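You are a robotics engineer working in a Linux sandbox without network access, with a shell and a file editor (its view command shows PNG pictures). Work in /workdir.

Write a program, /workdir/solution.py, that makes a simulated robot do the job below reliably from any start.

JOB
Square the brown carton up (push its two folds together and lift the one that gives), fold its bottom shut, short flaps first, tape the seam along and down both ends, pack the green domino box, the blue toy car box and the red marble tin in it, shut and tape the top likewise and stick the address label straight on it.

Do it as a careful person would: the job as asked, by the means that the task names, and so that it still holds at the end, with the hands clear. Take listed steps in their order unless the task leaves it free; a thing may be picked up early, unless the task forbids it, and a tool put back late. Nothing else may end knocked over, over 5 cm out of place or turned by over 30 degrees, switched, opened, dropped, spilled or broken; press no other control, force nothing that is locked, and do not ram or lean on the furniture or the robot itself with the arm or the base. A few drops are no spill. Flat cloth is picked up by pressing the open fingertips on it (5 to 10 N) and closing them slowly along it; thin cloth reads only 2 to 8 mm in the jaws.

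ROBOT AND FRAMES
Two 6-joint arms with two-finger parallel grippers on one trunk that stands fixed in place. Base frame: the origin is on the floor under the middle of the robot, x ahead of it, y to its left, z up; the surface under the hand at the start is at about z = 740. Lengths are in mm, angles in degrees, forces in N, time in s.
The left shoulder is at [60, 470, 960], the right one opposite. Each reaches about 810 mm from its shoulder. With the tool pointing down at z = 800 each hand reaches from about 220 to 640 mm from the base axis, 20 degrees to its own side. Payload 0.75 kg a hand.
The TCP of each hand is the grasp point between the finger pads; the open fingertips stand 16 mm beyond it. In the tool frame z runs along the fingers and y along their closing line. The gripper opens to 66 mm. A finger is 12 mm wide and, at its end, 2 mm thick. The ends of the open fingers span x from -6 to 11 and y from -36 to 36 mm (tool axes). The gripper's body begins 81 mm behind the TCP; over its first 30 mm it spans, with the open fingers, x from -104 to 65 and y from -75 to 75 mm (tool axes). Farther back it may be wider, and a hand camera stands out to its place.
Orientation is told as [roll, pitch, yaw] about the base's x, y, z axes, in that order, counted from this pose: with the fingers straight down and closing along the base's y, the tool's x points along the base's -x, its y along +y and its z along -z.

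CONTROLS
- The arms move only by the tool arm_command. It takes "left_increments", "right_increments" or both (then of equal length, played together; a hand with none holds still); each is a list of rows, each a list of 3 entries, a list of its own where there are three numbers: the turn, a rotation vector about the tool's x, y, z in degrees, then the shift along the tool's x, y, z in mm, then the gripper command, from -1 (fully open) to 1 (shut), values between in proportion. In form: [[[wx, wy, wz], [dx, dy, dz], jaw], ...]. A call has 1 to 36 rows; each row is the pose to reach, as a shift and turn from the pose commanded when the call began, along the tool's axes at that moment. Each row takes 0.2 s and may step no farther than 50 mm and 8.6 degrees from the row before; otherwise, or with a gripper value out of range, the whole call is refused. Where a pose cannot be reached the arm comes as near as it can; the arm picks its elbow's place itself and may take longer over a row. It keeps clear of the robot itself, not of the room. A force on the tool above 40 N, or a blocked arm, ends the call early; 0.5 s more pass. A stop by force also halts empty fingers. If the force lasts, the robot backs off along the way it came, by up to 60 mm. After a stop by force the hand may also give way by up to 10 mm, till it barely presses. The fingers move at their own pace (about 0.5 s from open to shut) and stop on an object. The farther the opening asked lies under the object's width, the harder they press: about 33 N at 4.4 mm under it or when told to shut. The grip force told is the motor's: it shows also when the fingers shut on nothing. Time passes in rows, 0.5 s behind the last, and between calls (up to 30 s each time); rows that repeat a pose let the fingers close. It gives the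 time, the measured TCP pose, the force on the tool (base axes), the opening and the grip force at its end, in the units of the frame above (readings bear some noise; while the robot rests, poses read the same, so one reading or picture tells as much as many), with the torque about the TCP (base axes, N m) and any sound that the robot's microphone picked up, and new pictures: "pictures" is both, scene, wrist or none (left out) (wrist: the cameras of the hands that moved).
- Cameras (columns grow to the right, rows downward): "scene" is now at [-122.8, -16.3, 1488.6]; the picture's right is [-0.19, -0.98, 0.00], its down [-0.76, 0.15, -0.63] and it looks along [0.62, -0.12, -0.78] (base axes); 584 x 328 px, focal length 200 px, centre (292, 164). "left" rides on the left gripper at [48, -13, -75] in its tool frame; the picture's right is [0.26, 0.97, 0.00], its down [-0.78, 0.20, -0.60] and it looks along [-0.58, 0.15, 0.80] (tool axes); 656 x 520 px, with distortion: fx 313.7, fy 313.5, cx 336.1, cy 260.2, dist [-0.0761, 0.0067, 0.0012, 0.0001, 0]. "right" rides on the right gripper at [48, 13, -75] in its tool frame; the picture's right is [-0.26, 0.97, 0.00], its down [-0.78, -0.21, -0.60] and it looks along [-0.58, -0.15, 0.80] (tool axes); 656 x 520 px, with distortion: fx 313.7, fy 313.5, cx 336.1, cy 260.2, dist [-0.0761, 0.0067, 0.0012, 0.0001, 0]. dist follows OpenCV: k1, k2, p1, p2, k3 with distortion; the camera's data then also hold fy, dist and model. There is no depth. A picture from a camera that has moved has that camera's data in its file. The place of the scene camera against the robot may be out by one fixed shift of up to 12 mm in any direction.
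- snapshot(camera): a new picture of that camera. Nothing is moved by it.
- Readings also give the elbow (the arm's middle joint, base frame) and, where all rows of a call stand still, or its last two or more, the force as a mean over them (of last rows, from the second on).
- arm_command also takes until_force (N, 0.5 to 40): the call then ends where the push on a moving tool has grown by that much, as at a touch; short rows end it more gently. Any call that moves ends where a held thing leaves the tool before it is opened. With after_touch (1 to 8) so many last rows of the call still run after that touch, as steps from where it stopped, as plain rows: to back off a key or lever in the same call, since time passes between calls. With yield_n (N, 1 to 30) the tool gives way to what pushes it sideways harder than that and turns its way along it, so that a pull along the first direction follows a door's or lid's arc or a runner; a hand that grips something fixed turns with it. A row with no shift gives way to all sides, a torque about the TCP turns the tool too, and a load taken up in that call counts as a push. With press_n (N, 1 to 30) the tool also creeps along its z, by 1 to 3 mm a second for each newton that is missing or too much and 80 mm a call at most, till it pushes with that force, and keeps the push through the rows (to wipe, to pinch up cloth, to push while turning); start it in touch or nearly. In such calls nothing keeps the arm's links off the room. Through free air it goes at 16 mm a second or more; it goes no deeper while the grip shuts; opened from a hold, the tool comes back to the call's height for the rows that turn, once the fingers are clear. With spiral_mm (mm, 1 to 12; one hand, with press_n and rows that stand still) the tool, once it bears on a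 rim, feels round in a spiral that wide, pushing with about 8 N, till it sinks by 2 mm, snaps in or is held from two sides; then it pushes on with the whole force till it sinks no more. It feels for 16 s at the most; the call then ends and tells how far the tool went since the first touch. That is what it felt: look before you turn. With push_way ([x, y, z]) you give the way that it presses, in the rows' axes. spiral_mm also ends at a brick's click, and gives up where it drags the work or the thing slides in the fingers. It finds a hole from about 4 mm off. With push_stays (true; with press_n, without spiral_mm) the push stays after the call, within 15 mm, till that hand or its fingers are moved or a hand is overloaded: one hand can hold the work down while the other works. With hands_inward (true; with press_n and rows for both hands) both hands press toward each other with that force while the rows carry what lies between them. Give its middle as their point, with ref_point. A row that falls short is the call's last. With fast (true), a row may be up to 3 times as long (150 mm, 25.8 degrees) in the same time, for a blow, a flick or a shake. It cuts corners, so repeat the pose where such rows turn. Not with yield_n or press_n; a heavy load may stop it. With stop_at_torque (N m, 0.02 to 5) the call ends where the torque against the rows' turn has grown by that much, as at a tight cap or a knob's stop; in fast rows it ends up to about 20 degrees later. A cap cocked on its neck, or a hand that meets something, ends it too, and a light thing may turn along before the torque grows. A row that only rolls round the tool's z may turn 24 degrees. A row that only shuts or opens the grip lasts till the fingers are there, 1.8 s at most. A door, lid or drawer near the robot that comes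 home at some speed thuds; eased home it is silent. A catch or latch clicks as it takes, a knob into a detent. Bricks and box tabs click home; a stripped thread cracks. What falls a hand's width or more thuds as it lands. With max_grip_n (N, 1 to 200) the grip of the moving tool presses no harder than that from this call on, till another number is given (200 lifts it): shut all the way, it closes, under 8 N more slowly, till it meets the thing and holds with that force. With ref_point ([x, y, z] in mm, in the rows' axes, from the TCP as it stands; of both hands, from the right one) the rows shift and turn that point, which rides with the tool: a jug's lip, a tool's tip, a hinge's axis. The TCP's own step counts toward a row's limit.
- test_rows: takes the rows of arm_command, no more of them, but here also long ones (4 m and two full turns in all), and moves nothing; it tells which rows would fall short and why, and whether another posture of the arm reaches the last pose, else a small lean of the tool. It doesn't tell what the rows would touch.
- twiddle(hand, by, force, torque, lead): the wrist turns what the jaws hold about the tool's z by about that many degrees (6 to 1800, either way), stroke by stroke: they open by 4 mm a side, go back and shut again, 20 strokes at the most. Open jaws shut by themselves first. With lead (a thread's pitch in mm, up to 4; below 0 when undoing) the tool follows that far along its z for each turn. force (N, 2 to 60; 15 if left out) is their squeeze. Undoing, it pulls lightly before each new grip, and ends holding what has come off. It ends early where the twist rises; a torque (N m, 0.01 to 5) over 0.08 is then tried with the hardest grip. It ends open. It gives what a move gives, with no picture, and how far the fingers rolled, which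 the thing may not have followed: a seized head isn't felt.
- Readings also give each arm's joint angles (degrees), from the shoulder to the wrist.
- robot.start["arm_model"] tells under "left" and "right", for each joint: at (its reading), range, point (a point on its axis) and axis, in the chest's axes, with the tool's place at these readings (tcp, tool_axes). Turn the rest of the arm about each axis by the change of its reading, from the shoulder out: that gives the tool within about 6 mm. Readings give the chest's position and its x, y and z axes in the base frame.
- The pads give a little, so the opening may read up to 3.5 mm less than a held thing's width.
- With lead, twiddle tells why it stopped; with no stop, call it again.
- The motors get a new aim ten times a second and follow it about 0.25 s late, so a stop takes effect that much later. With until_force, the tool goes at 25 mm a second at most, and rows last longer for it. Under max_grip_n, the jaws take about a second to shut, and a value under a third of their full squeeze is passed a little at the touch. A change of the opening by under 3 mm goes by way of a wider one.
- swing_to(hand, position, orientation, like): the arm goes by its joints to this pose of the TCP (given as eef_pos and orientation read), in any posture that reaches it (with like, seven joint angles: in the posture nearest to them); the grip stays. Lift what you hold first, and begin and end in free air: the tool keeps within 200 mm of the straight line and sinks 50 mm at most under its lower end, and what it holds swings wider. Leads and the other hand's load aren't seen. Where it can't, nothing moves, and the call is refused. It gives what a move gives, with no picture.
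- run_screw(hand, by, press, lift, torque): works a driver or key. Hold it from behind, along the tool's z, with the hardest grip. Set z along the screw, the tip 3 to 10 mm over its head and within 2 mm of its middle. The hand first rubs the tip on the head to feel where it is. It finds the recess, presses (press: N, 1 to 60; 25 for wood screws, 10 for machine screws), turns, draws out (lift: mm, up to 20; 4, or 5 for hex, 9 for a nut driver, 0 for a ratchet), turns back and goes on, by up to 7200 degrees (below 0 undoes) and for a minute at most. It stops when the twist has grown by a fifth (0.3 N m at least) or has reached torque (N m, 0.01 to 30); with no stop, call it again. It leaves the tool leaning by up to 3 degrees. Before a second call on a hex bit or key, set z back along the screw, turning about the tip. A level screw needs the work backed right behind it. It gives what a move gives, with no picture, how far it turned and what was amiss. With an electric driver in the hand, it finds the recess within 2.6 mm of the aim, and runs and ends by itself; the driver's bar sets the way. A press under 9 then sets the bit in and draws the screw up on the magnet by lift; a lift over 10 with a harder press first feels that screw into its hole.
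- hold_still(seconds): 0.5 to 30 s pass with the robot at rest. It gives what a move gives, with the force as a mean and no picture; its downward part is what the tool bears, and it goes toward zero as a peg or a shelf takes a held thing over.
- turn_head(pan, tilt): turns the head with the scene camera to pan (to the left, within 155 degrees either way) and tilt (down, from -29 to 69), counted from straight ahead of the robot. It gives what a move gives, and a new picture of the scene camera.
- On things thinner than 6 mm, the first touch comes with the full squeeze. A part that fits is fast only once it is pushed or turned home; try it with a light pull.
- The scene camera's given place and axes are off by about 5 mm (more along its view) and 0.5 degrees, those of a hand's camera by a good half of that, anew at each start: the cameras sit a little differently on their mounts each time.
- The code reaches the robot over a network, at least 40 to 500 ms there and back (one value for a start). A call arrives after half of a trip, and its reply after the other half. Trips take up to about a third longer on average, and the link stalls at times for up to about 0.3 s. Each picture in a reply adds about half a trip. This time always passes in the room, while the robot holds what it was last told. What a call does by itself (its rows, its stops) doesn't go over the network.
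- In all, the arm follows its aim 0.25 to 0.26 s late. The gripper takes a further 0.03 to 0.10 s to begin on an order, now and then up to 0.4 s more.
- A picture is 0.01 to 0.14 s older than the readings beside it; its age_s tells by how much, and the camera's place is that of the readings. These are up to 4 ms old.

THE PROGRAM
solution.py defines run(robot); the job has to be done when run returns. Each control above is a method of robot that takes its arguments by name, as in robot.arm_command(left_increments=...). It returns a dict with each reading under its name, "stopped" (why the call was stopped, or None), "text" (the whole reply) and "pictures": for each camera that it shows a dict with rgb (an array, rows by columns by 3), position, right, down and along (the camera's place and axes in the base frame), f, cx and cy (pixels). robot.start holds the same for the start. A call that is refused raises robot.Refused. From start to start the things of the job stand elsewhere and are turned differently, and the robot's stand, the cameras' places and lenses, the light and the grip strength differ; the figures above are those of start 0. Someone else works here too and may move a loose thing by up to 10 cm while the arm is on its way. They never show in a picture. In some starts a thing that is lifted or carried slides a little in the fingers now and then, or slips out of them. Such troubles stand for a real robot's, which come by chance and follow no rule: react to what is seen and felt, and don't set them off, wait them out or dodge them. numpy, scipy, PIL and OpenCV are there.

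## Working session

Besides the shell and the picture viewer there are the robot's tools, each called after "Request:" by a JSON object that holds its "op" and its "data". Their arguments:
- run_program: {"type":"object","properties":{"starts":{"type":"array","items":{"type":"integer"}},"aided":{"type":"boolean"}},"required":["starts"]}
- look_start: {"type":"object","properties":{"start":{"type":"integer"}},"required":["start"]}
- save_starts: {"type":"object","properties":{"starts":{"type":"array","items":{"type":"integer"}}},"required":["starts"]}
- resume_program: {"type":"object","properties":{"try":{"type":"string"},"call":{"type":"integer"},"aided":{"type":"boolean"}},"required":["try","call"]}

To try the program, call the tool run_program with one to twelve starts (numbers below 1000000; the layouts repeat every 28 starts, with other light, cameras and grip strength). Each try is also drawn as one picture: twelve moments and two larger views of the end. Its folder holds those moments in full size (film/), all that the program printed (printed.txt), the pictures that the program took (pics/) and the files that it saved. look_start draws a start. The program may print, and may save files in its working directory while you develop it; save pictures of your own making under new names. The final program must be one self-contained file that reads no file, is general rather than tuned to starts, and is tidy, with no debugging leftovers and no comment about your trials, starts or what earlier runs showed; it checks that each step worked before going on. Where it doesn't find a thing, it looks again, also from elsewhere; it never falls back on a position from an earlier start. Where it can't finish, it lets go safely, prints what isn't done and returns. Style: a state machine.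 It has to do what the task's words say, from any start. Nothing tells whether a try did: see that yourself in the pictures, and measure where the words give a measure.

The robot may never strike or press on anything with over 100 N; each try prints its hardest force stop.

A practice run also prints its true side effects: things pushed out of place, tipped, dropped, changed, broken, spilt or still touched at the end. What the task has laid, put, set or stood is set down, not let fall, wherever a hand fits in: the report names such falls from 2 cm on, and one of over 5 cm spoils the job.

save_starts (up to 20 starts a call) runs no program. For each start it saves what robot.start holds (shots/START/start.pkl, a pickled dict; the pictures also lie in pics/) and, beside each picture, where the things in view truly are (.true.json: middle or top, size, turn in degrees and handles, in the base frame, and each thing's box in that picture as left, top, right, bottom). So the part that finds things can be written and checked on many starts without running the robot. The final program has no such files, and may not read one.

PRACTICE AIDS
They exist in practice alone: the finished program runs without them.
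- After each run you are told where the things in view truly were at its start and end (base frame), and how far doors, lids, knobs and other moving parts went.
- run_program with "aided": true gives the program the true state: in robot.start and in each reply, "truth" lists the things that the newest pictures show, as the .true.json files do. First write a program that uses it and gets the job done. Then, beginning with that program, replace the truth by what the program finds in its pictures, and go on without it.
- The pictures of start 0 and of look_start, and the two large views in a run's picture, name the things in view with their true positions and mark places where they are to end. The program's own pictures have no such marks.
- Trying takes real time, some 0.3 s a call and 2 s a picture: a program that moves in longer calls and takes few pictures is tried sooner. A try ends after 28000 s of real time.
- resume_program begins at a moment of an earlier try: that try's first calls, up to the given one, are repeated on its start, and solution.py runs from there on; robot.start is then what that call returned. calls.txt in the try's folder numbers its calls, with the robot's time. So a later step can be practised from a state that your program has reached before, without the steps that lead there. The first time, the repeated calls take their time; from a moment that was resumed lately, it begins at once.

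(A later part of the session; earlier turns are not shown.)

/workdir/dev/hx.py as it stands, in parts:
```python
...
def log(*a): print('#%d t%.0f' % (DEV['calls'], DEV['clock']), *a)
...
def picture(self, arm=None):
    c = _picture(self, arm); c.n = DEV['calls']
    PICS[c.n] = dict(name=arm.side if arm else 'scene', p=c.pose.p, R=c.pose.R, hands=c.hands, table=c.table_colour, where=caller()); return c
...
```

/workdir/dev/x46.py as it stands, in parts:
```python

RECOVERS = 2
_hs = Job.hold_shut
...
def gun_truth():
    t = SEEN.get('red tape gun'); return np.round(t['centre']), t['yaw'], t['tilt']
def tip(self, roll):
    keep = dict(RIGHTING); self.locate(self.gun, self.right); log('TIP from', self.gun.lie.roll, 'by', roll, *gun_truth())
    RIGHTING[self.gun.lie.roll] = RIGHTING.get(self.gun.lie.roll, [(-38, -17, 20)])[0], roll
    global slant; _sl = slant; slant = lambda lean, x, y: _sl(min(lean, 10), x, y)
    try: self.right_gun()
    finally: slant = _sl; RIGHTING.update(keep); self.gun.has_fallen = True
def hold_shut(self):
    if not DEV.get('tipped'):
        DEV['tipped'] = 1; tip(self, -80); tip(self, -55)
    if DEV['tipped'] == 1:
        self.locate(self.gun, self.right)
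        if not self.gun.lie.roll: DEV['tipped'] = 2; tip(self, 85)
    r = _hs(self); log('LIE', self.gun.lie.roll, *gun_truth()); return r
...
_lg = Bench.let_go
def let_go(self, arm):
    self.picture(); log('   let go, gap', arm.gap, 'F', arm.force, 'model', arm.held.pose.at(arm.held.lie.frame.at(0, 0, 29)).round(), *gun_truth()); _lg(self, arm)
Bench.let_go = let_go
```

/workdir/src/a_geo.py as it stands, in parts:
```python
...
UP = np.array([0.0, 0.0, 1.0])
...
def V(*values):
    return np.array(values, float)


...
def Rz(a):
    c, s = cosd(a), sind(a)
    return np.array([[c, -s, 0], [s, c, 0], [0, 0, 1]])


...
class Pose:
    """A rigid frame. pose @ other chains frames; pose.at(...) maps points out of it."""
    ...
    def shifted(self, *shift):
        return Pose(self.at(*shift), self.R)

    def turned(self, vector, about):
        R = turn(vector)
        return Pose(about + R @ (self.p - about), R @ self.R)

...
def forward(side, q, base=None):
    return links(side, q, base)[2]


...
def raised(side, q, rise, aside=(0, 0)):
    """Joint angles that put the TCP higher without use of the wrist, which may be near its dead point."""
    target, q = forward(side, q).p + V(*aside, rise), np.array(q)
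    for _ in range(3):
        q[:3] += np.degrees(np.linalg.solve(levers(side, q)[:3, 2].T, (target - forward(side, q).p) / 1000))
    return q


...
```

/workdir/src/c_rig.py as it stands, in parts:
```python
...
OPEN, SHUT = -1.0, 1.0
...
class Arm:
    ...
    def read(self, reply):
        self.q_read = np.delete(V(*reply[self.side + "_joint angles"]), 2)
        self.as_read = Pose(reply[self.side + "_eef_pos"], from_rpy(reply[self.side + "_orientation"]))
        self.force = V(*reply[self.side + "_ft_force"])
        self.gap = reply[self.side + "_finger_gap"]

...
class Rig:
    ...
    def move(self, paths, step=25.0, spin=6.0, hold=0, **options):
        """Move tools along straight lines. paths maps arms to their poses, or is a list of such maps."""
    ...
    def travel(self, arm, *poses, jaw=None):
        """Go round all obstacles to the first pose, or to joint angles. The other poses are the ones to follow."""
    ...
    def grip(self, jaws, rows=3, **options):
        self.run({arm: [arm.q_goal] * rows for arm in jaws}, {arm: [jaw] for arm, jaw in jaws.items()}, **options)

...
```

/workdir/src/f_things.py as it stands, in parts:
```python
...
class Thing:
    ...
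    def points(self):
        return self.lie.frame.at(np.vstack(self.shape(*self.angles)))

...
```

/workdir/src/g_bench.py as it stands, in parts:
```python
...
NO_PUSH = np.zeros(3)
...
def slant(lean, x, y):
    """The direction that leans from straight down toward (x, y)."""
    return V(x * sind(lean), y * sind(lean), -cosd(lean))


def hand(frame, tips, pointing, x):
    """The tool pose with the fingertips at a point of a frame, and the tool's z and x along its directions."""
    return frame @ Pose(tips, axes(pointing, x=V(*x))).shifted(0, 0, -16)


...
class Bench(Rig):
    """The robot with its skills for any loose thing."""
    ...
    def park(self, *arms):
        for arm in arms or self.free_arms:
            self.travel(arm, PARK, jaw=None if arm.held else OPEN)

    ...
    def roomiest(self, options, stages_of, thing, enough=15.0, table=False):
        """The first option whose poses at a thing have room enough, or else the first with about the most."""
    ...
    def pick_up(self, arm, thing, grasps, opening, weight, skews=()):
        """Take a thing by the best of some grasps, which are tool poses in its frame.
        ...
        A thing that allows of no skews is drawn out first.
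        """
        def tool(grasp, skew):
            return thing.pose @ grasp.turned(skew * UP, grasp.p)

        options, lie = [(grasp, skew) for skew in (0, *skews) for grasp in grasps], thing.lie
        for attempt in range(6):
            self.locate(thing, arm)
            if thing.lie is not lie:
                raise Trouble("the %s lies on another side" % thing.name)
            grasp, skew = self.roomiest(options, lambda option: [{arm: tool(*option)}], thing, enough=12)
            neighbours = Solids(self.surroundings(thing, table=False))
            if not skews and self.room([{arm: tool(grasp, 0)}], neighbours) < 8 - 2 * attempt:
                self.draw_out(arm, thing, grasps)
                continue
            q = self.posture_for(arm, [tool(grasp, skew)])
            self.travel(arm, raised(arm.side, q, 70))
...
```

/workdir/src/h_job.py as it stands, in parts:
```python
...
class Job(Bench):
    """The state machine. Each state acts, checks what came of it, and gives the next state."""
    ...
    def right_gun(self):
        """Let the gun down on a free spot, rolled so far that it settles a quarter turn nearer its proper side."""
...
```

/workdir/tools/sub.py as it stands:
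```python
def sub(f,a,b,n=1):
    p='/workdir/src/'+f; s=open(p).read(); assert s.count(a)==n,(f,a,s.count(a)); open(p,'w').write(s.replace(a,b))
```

```bash
cd /workdir && for s in 0 3 24 17; do tools/gl 100 $s | grep -v "search scene\|search left\|== [a-s]\|has_moved" | cut -c1-140 | head -45; done
```

```text
--- 0
#174 t357 TIP from 0 by -80 [ 549. -453. 769.] -7.0 0
#188 t386 let go, gap 21.8 F [-8.8 -3.4 6.2] model [ 530. -473. 805.] [ 532. -467. 805.] -21.0 80
#197 t410 search right 0.28 0.41 0.50 0.83 0.81 0.66 0.32 0.49 0.42 0.49
#197 t410 TIP from -90 by -55 [ 479. -443. 789.] -13.0 90
#199 t418 search right 0.16 0.34 0.52 0.85 0.85 0.70 0.26 0.27 0.37 0.45
hold_shut: the tape gun lies on another side
#208 t434 search right 0.21 0.30 0.47 0.82 0.83 0.71 0.26 0.26 0.40 0.48
#210 t442 search right 0.20 0.42 0.46 0.83 0.84 0.72 0.27 0.27 0.40 0.48
#210 t442 LIE -90 [ 479. -443. 789.] -13.0 90
#212 t448 search right 0.21 0.30 0.47 0.84 0.84 0.71 0.26 0.26 0.34 0.48
#218 t467 search right 0.12 0.38 0.45 0.81 0.80 0.64 0.30 0.23 0.39 0.46
right_gun: the tape gun lies on another side
#218 t467 end
--- 3
#205 t418 TIP from 0 by -80 [ 625. -416. 769.] 17.0 0
#222 t464 let go, gap 22.0 F [-9.3 -1.7 9.2] model [ 602. -421. 812.] [ 609. -444. 809.] -37.0 82
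#231 t494 search right 0.34 0.13 0.17 0.69 0.54 0.42 0.37 0.31 0.26 0.27
#231 t494 confirm tape gun q0.69 s1.00 d [0 0 0] [0 0 0] err [ 4 31 20]
#231 t494 TIP from -90 by -55 [ 569. -430. 789.] -22.0 90
#233 t500 search right 0.22 0.29 0.50 0.82 0.82 0.63 0.40 0.27 0.33 0.44
#249 t544 let go, gap 47.1 F [-9.9 1.1 22.4] model [ 534. -437. 808.] [ 517. -441. 802.] -79.0 151
#258 t565 search right 0.00 0.35 0.00 0.00 0.00 0.00 0.00 0.00 0.00 0.00
#260 t572 search right 0.70 0.43 0.00 0.00 0.00 0.00 0.00 0.00 0.00 0.00
#260 t572 confirm tape gun q0.67 s1.00 d [-1 2 0] [0 0 1] err [-195 -1 -2]
#270 t602 LIE 0 [ 501. -439. 767.] -65.0 176
#272 t609 search right 0.39 0.88 0.59 0.14 0.16 0.24 0.19 0.25 0.36 0.56
fetch_gun: the tape gun lies on another side
#282 t635 search right 0.00 0.85 0.00 0.00 0.00 0.00 0.00 0.00 0.00 0.00
#284 t643 search right 0.00 0.85 0.00 0.00 0.00 0.00 0.00 0.00 0.00 0.00
#284 t643 LIE -180 [ 501. -439. 767.] -65.0 176
#286 t649 search right 0.00 0.84 0.00 0.00 0.00 0.00 0.00 0.00 0.00 0.00
#298 t689 let go, gap 21.7 F [-6.3 1. 9.7] model [ 512. -474. 812.] [ 507. -449. 808.] 39.0 101
#312 t719 search right 0.27 0.41 0.73 0.87 0.78 0.72 0.50 0.42 0.31 0.38
#314 t727 search right 0.26 0.44 0.73 0.88 0.75 0.72 0.51 0.41 0.33 0.38
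#314 t727 LIE -90 [ 483. -472. 789.] 31.0 90
#316 t733 search right 0.27 0.44 0.72 0.87 0.75 0.71 0.50 0.41 0.32 0.38
#328 t769 let go, gap 46.0 F [-8. 0.3 10.9] model [ 557. -486. 804.] [ 554. -480. 800.] 35.0 33
#342 t799 search right 0.91 0.23 0.32 0.37 0.39 0.22 0.45 0.12 0.30 0.28
#344 t807 search right 0.90 0.30 0.29 0.35 0.46 0.23 0.43 0.16 0.34 0.25
#344 t807 TIP from 0 by 85 [ 548. -487. 769.] 21.0 0
#346 t815 search right 0.90 0.31 0.30 0.37 0.38 0.22 0.42 0.17 0.37 0.25
#358 t851 ! right_gun:1911 set_down>rise stopped in row 6 (right hand): the force on the tool passed its limit at 40 N (the readings are fro
hold_shut: stopped in row 6 (right hand): the force on the tool passed its limit at 40 N (the readings are from after the stop); the command
#364 t862 let go, gap 22.0 F [-6.9 0.7 4.5] model [ 546. -489. 770.] [ 549. -488. 769.] 22.0 0
#376 t885 search right 0.89 0.31 0.30 0.51(0.6) 0.43 0.44 0.44 0.43 0.22 0.19
#386 t914 LIE 0 [ 549. -488. 769.] 22.0 0
#388 t918 search right 0.89 0.23 0.30 0.41 0.45 0.45 0.45 0.43 0.22 0.19
#402 t956 == tape
#402 t956 end
--- 24
#162 t340 TIP from 0 by -80 [ 509. -516. 769.] -8.0 0
#175 t363 let go, gap 21.5 F [-4.9 -1. 8.5] model [ 522. -471. 811.] [ 523. -488. 807.] -23.0 81
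#184 t384 search right 0.17 0.39 0.55 0.90 0.87 0.70 0.30 0.29 0.33 0.44
#184 t384 TIP from -90 by -55 [ 478. -477. 789.] -11.0 90
#186 t390 search right 0.17 0.42 0.53 0.88 0.87 0.72 0.46 0.31 0.32 0.45
#203 t433 let go, gap 46.6 F [-6.3 4.1 19.2] model [ 527. -483. 805.] [ 512. -494. 800.] -50.0 150
#212 t454 search right 0.25 0.35 0.55 0.77 0.75 0.63 0.54 0.33 0.38 0.40
#214 t463 search right 0.25 0.36 0.54 0.77 0.75 0.61 0.52 0.42 0.39 0.40
#214 t463 LIE -90 [ 481. -464. 789.] -42.0 90
#216 t471 search right 0.20 0.35 0.56 0.77 0.75 0.63 0.52 0.35 0.39 0.39
#229 t519 let go, gap 45.7 F [-5.3 1.5 5.3] model [ 514. -485. 796.] [ 512. -485. 796.] 21.0 36
#243 t549 search right 0.85 0.39 0.30 0.51(0.6) 0.34 0.43 0.42 0.41 0.38 0.34
#245 t557 search right 0.58(0.7) 0.38 0.29 0.50(0.6) 0.35 0.32 0.40 0.38 0.36 0.32
#245 t557 TIP from 0 by 85 [ 512. -498. 769.] 9.0 0
#247 t563 search right 0.85 0.38 0.29 0.50(0.6) 0.36 0.32 0.39 0.38 0.36 0.32
#258 t596 ! right_gun:1911 set_down>rise stopped in row 6 (right hand): the force on the tool passed its limit at 40 N (the readings are fro
hold_shut: stopped in row 6 (right hand): the force on the tool passed its limit at 40 N (the readings are from after the stop); the command
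#264 t606 let go, gap 21.7 F [-7.2 1.7 5.7] model [ 515. -498. 770.] [ 514. -497. 769.] 9.0 0
#276 t629 search right 0.58(0.7) 0.37 0.30 0.50(0.6) 0.46 0.32 0.40 0.38 0.36 0.33
#289 t660 LIE 0 [ 514. -497. 769.] 9.0 0
#291 t664 search right 0.86 0.38 0.29 0.39 0.46 0.32 0.41 0.40 0.37 0.34
#305 t705 == tape
#305 t705 end
--- 17
#202 t423 TIP from 0 by -80 [ 519. -466. 769.] 10.0 0
#217 t464 let go, gap 22.0 F [-8.6 -3.7 5.9] model [ 531. -472. 806.] [ 537. -476. 806.] -24.0 80
#226 t490 search right 0.17 0.35 0.54 0.87 0.86 0.68 0.51 0.32 0.48 0.45
#226 t490 TIP from -90 by -55 [ 470. -449. 789.] -10.0 90
#228 t496 search right 0.15 0.43 0.52 0.87 0.85 0.68 0.53 0.31 0.37 0.45
#240 t530 let go, gap 45.6 F [-8.7 0.5 9.1] model [ 568. -484. 806.] [ 559. -493. 798.] -26.0 146
#249 t551 search right 0.41 0.93 0.00 0.45 0.27 0.00 0.00 0.00 0.00 0.00
#251 t560 search right 0.43 0.93 0.00 0.48 0.29 0.00 0.00 0.00 0.00 0.00
#251 t560 LIE -180 [ 549. -481. 767.] -3.0 176
#253 t568 search right 0.43 0.93 0.00 0.45 0.25 0.00 0.00 0.00 0.00 0.00
#265 t601 let go, gap 21.8 F [-5.2 3. 4.3] model [ 510. -472. 807.] [ 515. -463. 806.] 21.0 102
#279 t632 search right 0.19 0.40 0.41 0.88 0.83 0.68 0.42 0.37 0.58 0.46
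#281 t639 search right 0.18 0.39 0.47 0.88 0.85 0.70 0.44 0.39 0.50 0.46
#281 t639 LIE -90 [ 492. -481. 789.] 18.0 90
#283 t648 search right 0.22 0.39 0.42 0.88 0.84 0.70 0.42 0.38 0.50 0.45
#295 t684 let go, gap 45.6 F [-5.1 2.8 3.8] model [ 514. -485. 794.] [ 520. -484. 794.] 19.0 35
#309 t714 search right 0.86 0.42 0.31 0.50(0.6) 0.33 0.30 0.47 0.45 0.42 0.31
#311 t722 search right 0.86 0.39 0.31 0.51(0.5) 0.48 0.48 0.49 0.45 0.43 0.32
#311 t722 TIP from 0 by 85 [ 520. -498. 769.] 10.0 0
#313 t729 search right 0.85 0.36 0.30 0.50(0.5) 0.34 0.25 0.49 0.46 0.43 0.33
#326 t766 ! right_gun:1911 set_down>rise stopped in row 6 (right hand): the force on the tool passed its limit at 40 N (the readings are fro
hold_shut: stopped in row 6 (right hand): the force on the tool passed its limit at 40 N (the readings are from after the stop); the command
#334 t779 let go, gap 21.8 F [-4.9 1.2 3. ] model [ 514. -500. 770.] [ 519. -499. 769.] 10.0 0
#346 t802 search right 0.86 0.37 0.31 0.52(0.5) 0.33 0.47 0.49 0.45 0.44 0.39
#356 t831 LIE 0 [ 520. -499. 769.] 10.0 0
#358 t835 search right 0.55(0.6) 0.37 0.29 0.52(0.5) 0.49 0.49 0.51(0.4) 0.47 0.44 0.31
#372 t874 == tape
#372 t874 end
```

```bash
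cd /workdir && python3 - <<'E'
exec(open('tools/sub.py').read())
sub('g_bench.py','if thing.lie is not lie:','if thing.lie.roll != lie.roll:')
s=open('dev/x46.py').read()
s=s.replace("DEV['tipped'] = 1; tip(self, -80); tip(self, -55)","DEV['tipped'] = 1").replace('RECOVERS = 2','RECOVERS = 4')
s=s.replace("    try: self.right_gun()\n    finally: ","    _sd = Bench.set_down; Bench.set_down = lambda s, arm, q: _sd(s, arm, raised(arm.side, q, 14))\n    try: self.right_gun()\n    finally: Bench.set_down = _sd; ").replace('tip(self, 85)','tip(self, 78)')
s=s.replace("    self.picture(); log('   let go","    if arm.held is self.gun: self.picture(); log('   let go").replace("*gun_truth()); _lg(self, arm)","*gun_truth())\n    _lg(self, arm)")
s+='''
_pack = Job.pack
def pack(self):
    thing, arm = self.to_pack[0][:2]
    if thing.shape is not tin and not thing.has_fallen:
        thing.has_fallen = True
        grasps = [hand(Pose((0, 0, thing.points[:, 2].max()), Rz(yaw)), (0, 0, -16), slant(15, 1, 0), (-1, 0, 0)) for yaw in (0, 180)]
        self.pick_up(arm, thing, grasps, 66, 1.5)
        P = forward(arm.side, self.taken_at); x = (P @ arm.hold).R[:, 0]
        T = self.roomiest([P.turned(a * x, P.p) + V(dx, dy, 30) for a in (62, -62) for dx, dy in ((0, 0), (0, 40), (0, -40), (40, 0), (-40, 0), (0, 80))], lambda T: [{arm: T}], thing, enough=25)
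        self.travel(arm, T + 70 * UP, T); self.move({arm: T}); arm.held = None; self.grip({arm: OPEN})
        self.move({arm: [T.shifted(0, 0, -40), T.shifted(0, 0, -40) + 80 * UP]}, push={arm: NO_PUSH}); thing.pose = None
        self.park(); self.picture(); log('TIPPED', [(t['centre'], t['tilt']) for n, t in SEEN.items() if thing.name in n])
    return _pack(self)
Job.pack = pack
'''
open('dev/x47.py','w').write(s)
E
tools/mk x=x47.py
```

```text
built 15:36:25
```

Request:
{"op": "run_program", "data": {"starts": [0,10,17], "aided": true}}

```text
start 0: the program ran to its end; ended at 1260 s after 584 calls; force stops 0; side effects: none; picture: runs/101_start0/film.png
truly, at the start (base frame, mm): brown carton middle [419.0, -63.0, 742.0], turned -74.0 degrees; green domino box middle [451.0, 163.0, 758.0], turned 131.0 degrees; brown carton inside top [376.0, -76.0, 828.0], turned -74.0 degrees; blue toy car box middle [504.0, 304.0, 760.0], turned 11.0 degrees; red marble tin middle [321.0, -396.0, 766.0], turned -101.0 degrees; address label middle [606.0, 181.0, 815.0], turned -103.0 degrees; brown carton back bottom flap middle [377.0, -253.0, 752.0], turned to 0.0 degrees (shut 90.0, open 0.0); brown carton back wall middle [467.0, -226.0, 752.0], turned to 178.0 degrees (shut 90.0, open 0.0); brown carton left wall middle [409.0, -30.0, 749.0], turned to 2.0 degrees (shut 90.0, open 0.0); brown carton left bottom flap middle [323.0, -55.0, 749.0], turned to 0.0 degrees (shut 90.0, open 0.0); brown carton front bottom flap middle [329.0, -90.0, 742.0], turned to 0.0 degrees (shut 90.0, open 0.0); brown carton left top flap middle [496.0, -4.0, 749.0], turned to 0.0 degrees (shut 90.0, open 0.0); brown carton back top flap middle [557.0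, -200.0, 752.0], turned to 0.0 degrees (shut 90.0, open 0.0); brown carton front top flap middle [509.0, -37.0, 742.0], turned to 0.0 degrees (shut 90.0, open 0.0); label feeder middle [638.0, 174.0, 777.0], turned -103.0 degrees; red tape gun middle [549.0, -453.0, 769.0], turned -7.0 degrees
truly, at the end (base frame, mm): brown carton middle [330.0, -144.0, 792.0], turned 140.0 degrees; address label middle [366.0, -97.0, 845.0], turned -130.0 degrees; red tape gun middle [519.0, -458.0, 769.0], turned 10.0 degrees; brown carton left top flap middle [445.0, -129.0, 838.0], turned to 91.1 degrees (shut 90.0, open 0.0); brown carton left wall middle [478.0, -156.0, 792.0], turned to 89.1 degrees (shut 90.0, open 0.0); brown carton front top flap middle [358.0, -111.0, 843.0], turned to 90.2 degrees (shut 90.0, open 0.0)
truly, parts that move: brown carton back bottom flap turns from 90 (shut) to 0 (open) degrees: 0 at the start, 0 to 90.8 on the way, 90 at the end; brown carton back wall turns from 90 (shut) to 0 (open) degrees: 178 at the start, 45 to 178 on the way, 90.9 at the end; brown carton left wall turns from 90 (shut) to 0 (open) degrees: 2 at the start, 2 to 135 on the way, 89.1 at the end; brown carton left bottom flap turns from 90 (shut) to 0 (open) degrees: 0 at the start, 0 to 162.7 on the way, 89.8 at the end; brown carton front bottom flap turns from 90 (shut) to 0 (open) degrees: 0 at the start, 0 to 91 on the way, 90.3 at the end; brown carton left top flap turns from 90 (shut) to 0 (open) degrees: 0 at the start, 0 to 164.3 on the way, 91.1 at the end; brown carton back top flap turns from 90 (shut) to 0 (open) degrees: 0 at the start, -2.2 to 90.3 on the way, 90 at the end; brown carton front top flap turns from 90 (shut) to 0 (open) degrees: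 0 at the start, -0.4 to 90.4 on the way, 90.2 at the end

start 10: the program ran to its end; ended at 1372 s after 560 calls; force stops 0; side effects: none; picture: runs/101_start10/film.png
truly, at the start (base frame, mm): brown carton middle [450.0, -21.0, 742.0], turned -95.0 degrees; green domino box middle [392.0, 210.0, 758.0], turned 27.0 degrees; brown carton inside top [406.0, -18.0, 828.0], turned -95.0 degrees; blue toy car box middle [395.0, 387.0, 760.0], turned -131.0 degrees; red marble tin middle [406.0, -409.0, 766.0], turned -88.0 degrees; address label middle [605.0, 184.0, 815.0], turned -65.0 degrees; brown carton back bottom flap middle [343.0, -183.0, 752.0], turned to 0.0 degrees (shut 90.0, open 0.0); brown carton left bottom flap middle [363.0, 21.0, 749.0], turned to 0.0 degrees (shut 90.0, open 0.0); brown carton left wall middle [453.0, 14.0, 749.0], turned to 2.0 degrees (shut 90.0, open 0.0); brown carton back wall middle [437.0, -191.0, 752.0], turned to 178.0 degrees (shut 90.0, open 0.0); brown carton front bottom flap middle [356.0, -14.0, 742.0], turned to 0.0 degrees (shut 90.0, open 0.0); label feeder middle [635.0, 198.0, 777.0], turned -65.0 degrees; brown carton left top flap middle [542.0, 7.0, 749.0], turned to 0.0 degrees (shut 90.0, open 0.0); brown carton back top flap middle [530.0, -198.0, 752.0], turned to 0.0 degrees (shut 90.0, open 0.0); brown carton front top flap middle [544.0, -29.0, 742.0], turned to 0.0 degrees (shut 90.0, open 0.0)
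truly, at the end (base frame, mm): brown carton middle [331.0, -144.0, 792.0], turned 139.0 degrees; address label middle [365.0, -95.0, 845.0], turned -130.0 degrees; red tape gun middle [512.0, -483.0, 769.0], turned 25.0 degrees; brown carton left top flap middle [445.0, -129.0, 838.0], turned to 91.7 degrees (shut 90.0, open 0.0); brown carton left wall middle [478.0, -157.0, 792.0], turned to 88.8 degrees (shut 90.0, open 0.0); brown carton front top flap middle [359.0, -112.0, 843.0], turned to 90.2 degrees (shut 90.0, open 0.0); label feeder middle [635.0, 198.0, 777.0], turned -65.0 degrees
truly, parts that move: brown carton back bottom flap turns from 90 (shut) to 0 (open) degrees: 0 at the start, 0 to 90.6 on the way, 90 at the end; brown carton left bottom flap turns from 90 (shut) to 0 (open) degrees: 0 at the start, 0 to 159.5 on the way, 89.8 at the end; brown carton left wall turns from 90 (shut) to 0 (open) degrees: 2 at the start, 2 to 135 on the way, 88.8 at the end; brown carton back wall turns from 90 (shut) to 0 (open) degrees: 178 at the start, 45 to 178 on the way, 91.2 at the end; brown carton front bottom flap turns from 90 (shut) to 0 (open) degrees: 0 at the start, 0 to 90.8 on the way, 90.3 at the end; brown carton left top flap turns from 90 (shut) to 0 (open) degrees: 0 at the start, 0 to 160.6 on the way, 91.7 at the end; brown carton back top flap turns from 90 (shut) to 0 (open) degrees: 0 at the start, -2.2 to 90.3 on the way, 90.1 at the end; brown carton front top flap turns from 90 (shut) to 0 (open) degrees: 0 at the start, -0.3 to 90.4 on the way, 90.2 at the end

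start 17: the program ran to its end; ended at 1380 s after 611 calls; force stops 0; side effects: none; picture: runs/101_start17/film.png
truly, at the start (base frame, mm): brown carton middle [455.0, -45.0, 742.0], turned -90.0 degrees; green domino box middle [387.0, 144.0, 758.0], turned -4.0 degrees; brown carton inside top [410.0, -45.0, 828.0], turned -90.0 degrees; blue toy car box middle [458.0, 235.0, 760.0], turned -162.0 degrees; red marble tin middle [307.0, -471.0, 766.0], turned 158.0 degrees; address label middle [573.0, 190.0, 815.0], turned -90.0 degrees; brown carton back bottom flap middle [361.0, -215.0, 752.0], turned to 0.0 degrees (shut 90.0, open 0.0); brown carton front bottom flap middle [361.0, -45.0, 742.0], turned to 0.0 degrees (shut 90.0, open 0.0); brown carton left bottom flap middle [365.0, -10.0, 749.0], turned to 0.0 degrees (shut 90.0, open 0.0); brown carton back wall middle [455.0, -215.0, 752.0], turned to 178.0 degrees (shut 90.0, open 0.0); brown carton left wall middle [455.0, -10.0, 749.0], turned to 2.0 degrees (shut 90.0, open 0.0); brown carton back top flap middle [549.0, -215.0, 752.0], turned to 0.0 degrees (shut 90.0, open 0.0); brown carton front top flap middle [549.0, -45.0, 742.0], turned to 0.0 degrees (shut 90.0, open 0.0); brown carton left top flap middle [545.0, -10.0, 749.0], turned to 0.0 degrees (shut 90.0, open 0.0); label feeder middle [606.0, 190.0, 777.0], turned -90.0 degrees
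truly, at the end (base frame, mm): brown carton middle [334.0, -143.0, 792.0], turned 139.0 degrees; address label middle [369.0, -99.0, 845.0], turned -131.0 degrees; red tape gun middle [517.0, -456.0, 769.0], turned 20.0 degrees; brown carton left top flap middle [451.0, -129.0, 838.0], turned to 91.9 degrees (shut 90.0, open 0.0); brown carton left wall middle [483.0, -157.0, 792.0], turned to 89.8 degrees (shut 90.0, open 0.0); brown carton front top flap middle [363.0, -110.0, 843.0], turned to 90.2 degrees (shut 90.0, open 0.0); label feeder middle [606.0, 190.0, 777.0], turned -90.0 degrees
truly, parts that move: brown carton back bottom flap turns from 90 (shut) to 0 (open) degrees: 0 at the start, 0 to 91.2 on the way, 90 at the end; brown carton front bottom flap turns from 90 (shut) to 0 (open) degrees: 0 at the start, 0 to 91.2 on the way, 90.3 at the end; brown carton left bottom flap turns from 90 (shut) to 0 (open) degrees: 0 at the start, 0 to 154.5 on the way, 89.8 at the end; brown carton back wall turns from 90 (shut) to 0 (open) degrees: 178 at the start, 45 to 178 on the way, 90.2 at the end; brown carton left wall turns from 90 (shut) to 0 (open) degrees: 2 at the start, 2 to 135 on the way, 89.8 at the end; brown carton back top flap turns from 90 (shut) to 0 (open) degrees: 0 at the start, -2.6 to 90.3 on the way, 90 at the end; brown carton front top flap turns from 90 (shut) to 0 (open) degrees: 0 at the start, -0.6 to 90.5 on the way, 90.2 at the end; brown carton left top flap turns from 90 (shut) to 0 (open) degrees: 0 at the start, 0 to 160 on the way, 91.9 at the end
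```

```bash
cd /workdir && for s in 0 10 17; do tools/gl 101 $s | grep -v "search scene\|== [a-s]\|has_moved\|heard: snap" | cut -c1-140 | head -45; done
```

```text
--- 0
#155 t322 TIP from 0 by 78 [ 549. -453. 769.] -7.0 0
#171 t362 let go, gap 21.5 F [-6.4 3. 1.2] model [ 519. -528. 816.] [ 522. -522. 816.] 1.0 77
#180 t387 search right 0.79 0.42 0.22 0.52(0.6) 0.34 0.46 0.46 0.44 0.41 0.37
#192 t423 LIE 0 [ 515. -460. 769.] 9.0 0
#194 t427 search right 0.80 0.39 0.26 0.51(0.6) 0.35 0.44 0.44 0.43 0.40 0.38
#209 t468 == tape
#245 t549 let go, gap 21.8 F [-5.7 0.9 5.8] model [ 510. -466. 774.] [ 517. -459. 770.] 9.0 1
#256 t572 -> turn_over 0.6 0.6 0.6 0.6 0.6 0.6 0.6 0.6 0.6 0.6 0.9 0.8 0.8 0.7 0.7 0.7 0.8 0.8 0.8 0.7 0.8 0.8 0.8 0.8 0.8 0.8 
#256 t572 == turn_over
#275 t626 search left 1.00 0.47
#275 t626 confirm domino box q1.00 s0.99 d [0 0 0] [0 0 0] err [7 0 0]
#275 t626 confirm toy car box q0.92 s0.95 d [-1 -1 0] [ 0 0 -2] err [-6 7 0]
#275 t626 confirm label q1.00 s0.76 d [1 0 0] [0 0 0] err [-6 -7 0]
pack: the left hand cannot reach [435. 162. 815.]
#296 t672 search left 1.00 0.34
#296 t672 confirm domino box q1.00 s0.99 d [0 0 0] [0 0 0] err [6 1 0]
#296 t672 confirm toy car box q0.90 s0.73 d [1 0 0] [ 0 0 -1] err [-6 6 0]
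#305 t696 search left 1.00 0.53
#305 t696 confirm domino box q1.00 s0.98 d [0 0 0] [0 0 0] err [6 1 0]
#305 t696 confirm toy car box q0.92 s0.89 d [-1 0 0] [0 0 2] err [-6 6 0]
#314 t714 confirm domino box q1.00 s0.84 d [ 0 0 -1] [0 0 0] err [ 4 -2 2]
#330 t742 -> inspect green 0.093/0.9 dom [-31 -41 27] 5/1
#337 t752 confirm toy car box q1.00 s0.97 d [ 0 -1 0] [ 0 0 -1] err [-6 7 0]
#337 t752 confirm label q1.00 s0.65 d [-1 1 0] [0 0 0] err [-5 -8 0]
#352 t779 TIPPED [([458.0, 332.0, 760.0], 0)]
#357 t784 confirm toy car box q1.00 s0.97 d [ 0 -3 0] [ 0 0 -2] err [-7 7 0]
#367 t803 confirm toy car box q1.00 s0.81 d [ 1 0 -1] [ 0 -1 0] err [-5 1 3]
#383 t830 -> inspect blue 0.118/0.9 dom [-32 -46 25] 2/0 toy [-7 13 27] 1/0
#420 t886 -> inspect red 0.006/1.0 dom [-32 -46 25] 2/0 toy [-7 14 27] 1/0 mar [-90 53 33] 0/0
#441 t915 -> fold_top dom [-32 -46 25] 2/0 toy [-15 15 27] 1/0 mar [-92 53 33] 0/0
#448 t938 ! fold_top:1861 pinch_ends>move stopped in row 4 (right hand): the held thing left the tool; the commanded pose is now the measure
#475 t997 search right 0.80 0.44 0.27 0.53(0.5) 0.46 0.39 0.39 0.43 0.48 0.19
#485 t1029 LIE 0 [ 517. -459. 769.] 9.0 0
#487 t1032 search right 0.80 0.39 0.25 0.51(0.6) 0.47 0.45 0.44 0.42 0.40 0.38
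#500 t1073 == tape
#536 t1152 let go, gap 21.8 F [-6.3 0.6 7.7] model [ 510. -465. 774.] [ 519. -457. 769.] 10.0 0
#547 t1177 -> stick_label 0.6 0.6 0.6 0.6 0.6 0.6 0.6 0.6 0.6 0.6 1.0 0.9 0.9 nan nan nan nan 0.8 0.8 0.8 0.8 0.8 0.8 0.8 0.8 0.7 dom [-31 -
#549 t1182 confirm label q0.99 s1.00 d [ 0 -1 0] [0 0 0] err [-6 -6 0]
#584 t1260 -> done dom [-31 -47 25] 2/0 toy [-14 15 27] 1/0 mar [-92 54 33] 0/0 lab [ -2 -30 105] 0/0
#584 t1260 end
--- 10
#156 t366 TIP from 0 by 78 [ 634. -414. 769.] 16.0 0
#170 t402 let go, gap 22.1 F [-5.4 2.7 0.2] model [ 518. -527. 817.] [ 522. -515. 815.] 17.0 78
#179 t429 search right 0.60(0.6) 0.32 0.14 0.52(0.5) 0.50 0.50 0.50(0.4) 0.46 0.39 0.26
#179 t429 confirm tape gun q0.60 s0.59 d [0 0 0] [0 0 0] err [ 74 -10 0]
#184 t446 search right 0.44 0.39 0.34 0.39 0.33 0.34 0.38 0.44 0.00 0.42
#194 t478 LIE 0 [ 506. -484. 769.] 25.0 0
#196 t482 search right 0.85 0.30 0.29 0.55(0.5) 0.50(0.5) 0.50(0.4) 0.50 0.46 0.42 0.38
#210 t526 == tape
#247 t619 let go, gap 21.8 F [-5.8 2. 7.1] model [ 501. -488. 772.] [ 507. -484. 769.] 25.0 0
#258 t646 -> turn_over 0.5 0.6 0.6 0.6 0.6 0.6 0.6 0.6 0.6 0.6 0.9 0.9 0.9 0.7 0.7 0.8 0.8 0.8 0.8 0.8 0.8 0.8 0.8 0.7 0.7 0.7 
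#258 t646 == turn_over
#278 t708 search left 1.00 0.58
#278 t708 confirm domino box q1.00 s0.94 d [0 0 0] [0 0 0] err [-1 2 0]
#278 t708 confirm toy car box q0.98 s1.00 d [-3 3 0] [0 0 2] err [0 0 0]
#292 t742 TIPPED [([380.0, 318.0, 758.0], 0)]
#297 t749 search left 1.00 0.58
#297 t749 confirm domino box q1.00 s0.97 d [0 0 0] [0 0 0] err [-3 2 0]
#297 t749 confirm toy car box q0.99 s0.85 d [5 5 0] [ 0 0 -6] err [-2 3 0]
#305 t768 search left 0.99 0.65
#305 t768 confirm domino box q0.96 s0.95 d [0 0 0] [0 0 0] err [-2 2 0]
#305 t768 confirm toy car box q0.99 s0.99 d [-1 0 0] [0 0 0] err [0 3 0]
#314 t790 confirm domino box q1.00 s0.80 d [ 0 0 -2] [0 0 0] err [-1 -1 1]
#327 t817 -> inspect green 0.070/0.9 dom [-30 -43 26] 2/0
#334 t831 confirm toy car box q0.86 s0.98 d [ 2 -1 0] [0 0 0] err [-3 4 0]
#348 t860 TIPPED [([375.0, 413.0, 760.0], 0)]
#353 t867 confirm toy car box q0.84 s0.98 d [-2 -2 0] [0 0 0] err [-2 4 0]
#362 t888 confirm toy car box q0.99 s0.84 d [ 0 0 -3] [0 0 0] err [-3 -1 3]
#376 t918 -> inspect blue 0.106/0.9 dom [-30 -46 25] 2/0 toy [-10 15 27] 0/0
#404 t971 -> inspect red 0.007/1.0 dom [-30 -46 25] 2/0 toy [-8 14 27] 0/0 mar [-91 52 33] 0/0
#423 t1004 -> fold_top dom [-30 -46 25] 2/0 toy [-14 14 27] 0/0 mar [-92 53 33] 0/0
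#430 t1030 ! fold_top:1861 pinch_ends>move stopped in row 4 (right hand): the held thing left the tool; the commanded pose is now the measur
#457 t1096 search right 0.59(0.6) 0.34 0.21 0.48 0.41 0.44 0.46 0.45 0.42 0.40
#467 t1126 LIE 0 [ 507. -484. 769.] 25.0 0
#469 t1130 search right 0.85 0.29 0.30 0.56(0.5) 0.51(0.4) 0.51(0.4) 0.50(0.4) 0.47 0.41 0.36
#481 t1170 == tape
#516 t1254 let go, gap 22.1 F [-7. 0.1 5. ] model [ 503. -488. 774.] [ 511. -483. 769.] 25.0 0
#527 t1281 -> stick_label 0.5 0.6 0.6 0.6 0.6 0.6 0.6 0.6 0.6 0.6 0.9 0.9 0.8 nan nan nan 0.8 0.8 0.8 0.8 0.8 0.8 0.8 0.8 0.8 0.8 dom [-30 -
#529 t1286 confirm label q0.99 s1.00 d [-1 0 0] [0 0 0] err [-1 -3 0]
#560 t1372 -> done dom [-30 -46 25] 2/0 toy [-13 15 27] 0/0 mar [-91 53 33] 0/0 lab [ -7 -27 105] 1/0
#560 t1372 end
--- 17
#190 t410 TIP from 0 by 78 [ 519. -466. 769.] 10.0 0
#204 t441 let go, gap 22.1 F [-4.8 2.5 -0.2] model [ 519. -528. 815.] [ 525. -525. 817.] 0.0 78
#213 t466 search right 0.85 0.42 0.32 0.49 0.31 0.45 0.46 0.46 0.42 0.32
#223 t500 LIE 0 [ 512. -468. 769.] 7.0 0
#225 t504 search right 0.84 0.40 0.29 0.52(0.6) 0.49 0.48 0.48 0.46 0.43 0.38
#236 t541 == tape
#274 t629 let go, gap 21.8 F [-4.5 0.7 4.8] model [ 497. -464. 771.] [ 510. -460. 769.] 19.0 1
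#285 t653 -> turn_over 0.6 0.6 0.6 0.6 0.6 0.6 0.6 0.6 0.6 0.6 0.9 0.9 0.9 0.7 0.8 0.7 0.8 0.8 0.8 0.7 0.8 0.8 0.8 0.7 0.7 0.7 
#285 t653 == turn_over
#305 t714 search left 1.00 0.32
#305 t714 confirm domino box q1.00 s0.95 d [0 0 0] [0 0 0] err [7 0 0]
#305 t714 confirm toy car box q1.00 s0.97 d [-3 -1 0] [0 0 0] err [ 6 -2 0]
#313 t737 search left 1.00 0.36
#313 t737 confirm domino box q1.00 s0.96 d [0 0 0] [0 0 0] err [7 1 0]
#313 t737 confirm toy car box q1.00 s0.61 d [ 1 -1 0] [0 0 0] err [ 5 -1 0]
#327 t770 TIPPED [([353.0, 130.0, 758.0], 0)]
#332 t777 search left 1.00 0.38
#332 t777 confirm domino box q1.00 s0.95 d [0 0 0] [0 0 0] err [6 0 0]
#332 t777 confirm toy car box q1.00 s0.35 d [ 0 -1 0] [0 0 0] err [ 6 -1 0]
#340 t796 search left 1.00 0.39
#340 t796 confirm domino box q1.00 s0.97 d [0 0 0] [0 0 0] err [6 0 0]
#340 t796 confirm toy car box q0.94 s0.96 d [0 0 0] [0 0 1] err [ 6 -2 0]
#340 t796 confirm label q0.99 s0.31 d [1 0 0] [0 0 0] err [-1 7 0]
#351 t826 confirm domino box q1.00 s0.86 d [-2 0 -8] [0 5 0] err [-4 -5 1]
#365 t853 -> inspect green 0.079/1.0 dom [-30 -47 32] 3/1
#372 t865 confirm toy car box q1.00 s0.97 d [0 0 0] [ 0 0 -1] err [ 6 -1 0]
#372 t865 confirm label q0.99 s1.00 d [1 0 0] [ 0 0 -1] err [0 7 0]
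#388 t899 TIPPED [([427.0, 208.0, 760.0], 0)]
#393 t905 confirm toy car box q1.00 s0.97 d [-1 -2 0] [0 0 0] err [ 7 -2 0]
#393 t905 confirm label q1.00 s1.00 d [1 0 0] [0 0 0] err [-1 7 0]
#403 t926 confirm toy car box q1.00 s0.81 d [ 3 0 -2] [0 0 0] err [3 6 1]
#416 t951 -> inspect blue 0.108/1.0 dom [-28 -53 26] 0/0 toy [-11 11 28] 0/0
#444 t1000 -> inspect red 0.010/1.0 dom [-28 -53 25] 0/0 toy [-6 8 27] 2/0 mar [-87 44 33] 0/0
#464 t1030 -> fold_top dom [-28 -53 25] 0/0 toy [-16 7 27] 2/0 mar [-93 45 33] 0/0
#471 t1054 ! fold_top:1861 pinch_ends>move stopped in row 4 (right hand): the held thing left the tool; the commanded pose is now the measur
#473 t1057 ! fold_top:1861 pinch_ends>move stopped in row 1 (right hand): the held thing left the tool; the commanded pose is now the measur
#474 t1058 ! fold_top:1861 pinch_ends>move stopped (right hand): the held thing left the tool; the commanded pose is now the measured one
#501 t1119 search right 0.55(0.6) 0.42 0.30 0.44 0.40 0.45 0.46 0.45 0.41 0.32
#511 t1150 LIE 0 [ 510. -460. 769.] 19.0 0
#513 t1154 search right 0.86 0.34 0.28 0.56(0.5) 0.52(0.5) 0.50 0.49 0.44 0.32 0.24
#525 t1192 == tape
#562 t1270 let go, gap 22.0 F [-5.4 0.7 2.9] model [ 503. -461. 770.] [ 517. -456. 769.] 20.0 0
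#573 t1296 -> stick_label 0.6 0.6 0.6 0.6 0.6 0.6 0.6 0.6 0.6 0.6 0.9 0.9 0.9 nan nan nan nan 0.8 0.8 0.8 0.8 0.8 0.8 0.7 0.6 0.6 dom [-28 -
#575 t1300 confirm label q0.99 s1.00 d [-1 1 0] [0 0 0] err [0 6 0]
```

```bash
cd /workdir && tools/mk final && awk 'length>120{print FILENAME": "FNR}' solution.py; wc -l solution.py; grep -n -i "truth\|debug\|open(\|pickle\|trial\|start [0-9]\|run [0-9]\|TODO\|print(" solution.py; python3 -m pyflakes solution.py 2>&1 | head; sed -n 1,16p solution.py; grep -n -A22 "^# A way for a thing" solution.py; grep -n -A24 "def right_gun" solution.py; time python3 tools/dry.py 2>&1 | tail -32 | cut -c1-170
```

```text
built 16:04:18
2214 solution.py
2173:            print("Not done: the label is on the carton, but not straight.")
2204:                print("Not done:", self.not_done())
2209:                print("%s: %s" % (state, trouble))
python3.13: No module named pyflakes
"""Make up a flat carton, pack it, tape it shut and label it, with two soft arms.

The file goes from the bottom up: geometry, arm kinematics, route finding, moving the arms (Rig), cameras,
calibration, the things and how they are found, handling any loose thing (Bench), and the state machine (Job).

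    calibrate > survey > make_room > loosen > square > stand_up
    > fold_bottom_ends > fold_sides > hold_shut > fetch_gun > tape > check_tape > turn_over
    > pack > check_packed (for each thing)
    > close_gap > fold_top > hold_shut > fetch_gun > tape > check_tape > stick_label > check_label

Between the steps, inspect looks at the carton and chooses the next one, which may be the same again, or shift.
Any trouble leads to recover, and from there to inspect; a tape gun that has fallen on a wrong side, to right_gun.
Lengths are in mm, angles in degrees, forces in N.
"""
import re
from collections import Counter, namedtuple
988:# A way for a thing to lie: what it then reads in the fingers, its roll about its length, the pose of its shape,
989-# and a colourless part that then hides others.
990-Lie = namedtuple("Lie", "width roll frame cover", defaults=(0, 0, ORIGIN, None))
991-
992-
993-def gun_on_edge(roll, pitch):
994-    frame = Pose((0, 0, 0), Ry(pitch) @ Rx(roll))
995-    return Lie(44, roll, frame - frame.at(np.vstack(tape_gun()))[:, 2].min() * UP)
996-
997-
998-SIDE_PLATE = V((-39, -33, 0), (-39, 22, 0), (62, 22, 0), (151, -47, 0), (143, -59, 0))
999-GUN_LIES = (Lie(22), Lie(22, -180, Pose((0, 0, 58), Rx(-180)), SIDE_PLATE), gun_on_edge(90, -7),
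1000-            *(gun_on_edge(-90, pitch) for pitch in range(-20, 47, 11)))
1001-DOMINO_LIES = Lie(49), Lie(35, 90, Pose((0, 18, 25), Rx(90)))
1002-
1003-
1004-class Thing:
1005-    """Something with a pose and perhaps angles. Its shape is a list of convex parts in its own frame.
1006-
1007-    It keeps the first of its lies till it has fallen. unseen are points of it that do not show in its colours,
1008-    and yaws are the ways it may be turned.
1009-    """
1010-
1897:    def right_gun(self):
1898-        """Let the gun down on a free spot, rolled so far that it settles a quarter turn nearer its proper side."""
1899-        right, gun = self.right, self.gun
1900-        point, roll = RIGHTING[gun.lie.roll]
1901-        grasps = [gun.lie.frame @ Pose(point, Rx(-gun.lie.roll) @ axes(slant(lean, 1, 0), x=V(way, 0, 0)))
1902-                  for lean in (38, 20, 0) for way in (1, -1)]
1903-        self.pick_up(right, gun, grasps, 66, GUN_WEIGHT, (6, -6, 12, -12))
1904-        rolled = Pose((0, 0, 0), Rx(gun.lie.roll + roll)) @ (right.hold @ gun.lie.frame).inv()
1905-        rolled -= rolled.at(right.load)[:, 2].min() * UP
1906-        way_out = [rolled.turned((-t * roll, 0, 0), rolled.p) - V(25 * t, 0, 0) for t in np.linspace(0, 1, 6)]
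1907-        spots = [place(*at) for at in product((560, 600, 520), (-450, -400, -500), (0, -20, 20, -40))]
1908-        spot = self.roomiest(spots, lambda spot: [{right: spot @ pose} for pose in (rolled - 45 * UP, *way_out)],
1909-                             gun, enough=30)
1910-        way_out = [spot @ pose for pose in way_out]
1911-        self.set_down(right, self.posture_for(right, way_out))
1912-        self.grip({right: OPEN})
1913-        self.move({right: way_out}, spin=5)
1914-        self.rise(right, 90)
1915-        gun.pose = None
1916-        return "inspect"
1917-
1918-    def gun_at(self, along, height, pitch, across=0):
1919-        """The right tool's pose that has the gun's roller at that place by the carton, square to the nearest wall.
1920-
1921-        At the near wall the hand comes right behind the roller, or the push would turn the gun in the fingers.
draw 5 domino box [-45.   0.] 0 24
draw 17 domino box [ 45. -15.] 0 22
draw 6 domino box [-45. -60.] 0 29
draw 24 toy car box [30.  0.] 0 23
pack^3 l label -10@27 1@26 2@4 5@19 (4) | self.pick_up(arm, thing, grasps, 66, 1.5)
loosen l domino box 1@20 5@6 (2) | hands = self.lift_fold(FLAT, 40, (7, 9.5, 5, 13, 7)[self.att
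turn_over l label 6@8 (1) | self.carry(partial(self.on_walls, FLANK, twists), way)
pack^2 l label 6@17 (1) | self.pick_up(arm, thing, grasps, 66, 1.5)
square l domino box 1@20 (1) | hands = self.lift_fold(start, 88, 20, 20)
fetch_gun r card 5@22 (1) | self.pick_up(right, self.gun, [grasp(42), grasp(36)], 44, GU
fetch_gun^ r card 3@22 (1) | self.pick_up(right, self.gun, [grasp(42), grasp(36)], 44, GU
real	2m27.606s
user	4m44.572s
sys	0m3.914s
```

```bash
cd /workdir && cp solution.py dev/final_102.py && rm -rf dev/src_v11 && cp -r src dev/src_v11 && md5sum solution.py
```

```text
fa22fe77ab016a68715e7eea90baaf6e  solution.py
```

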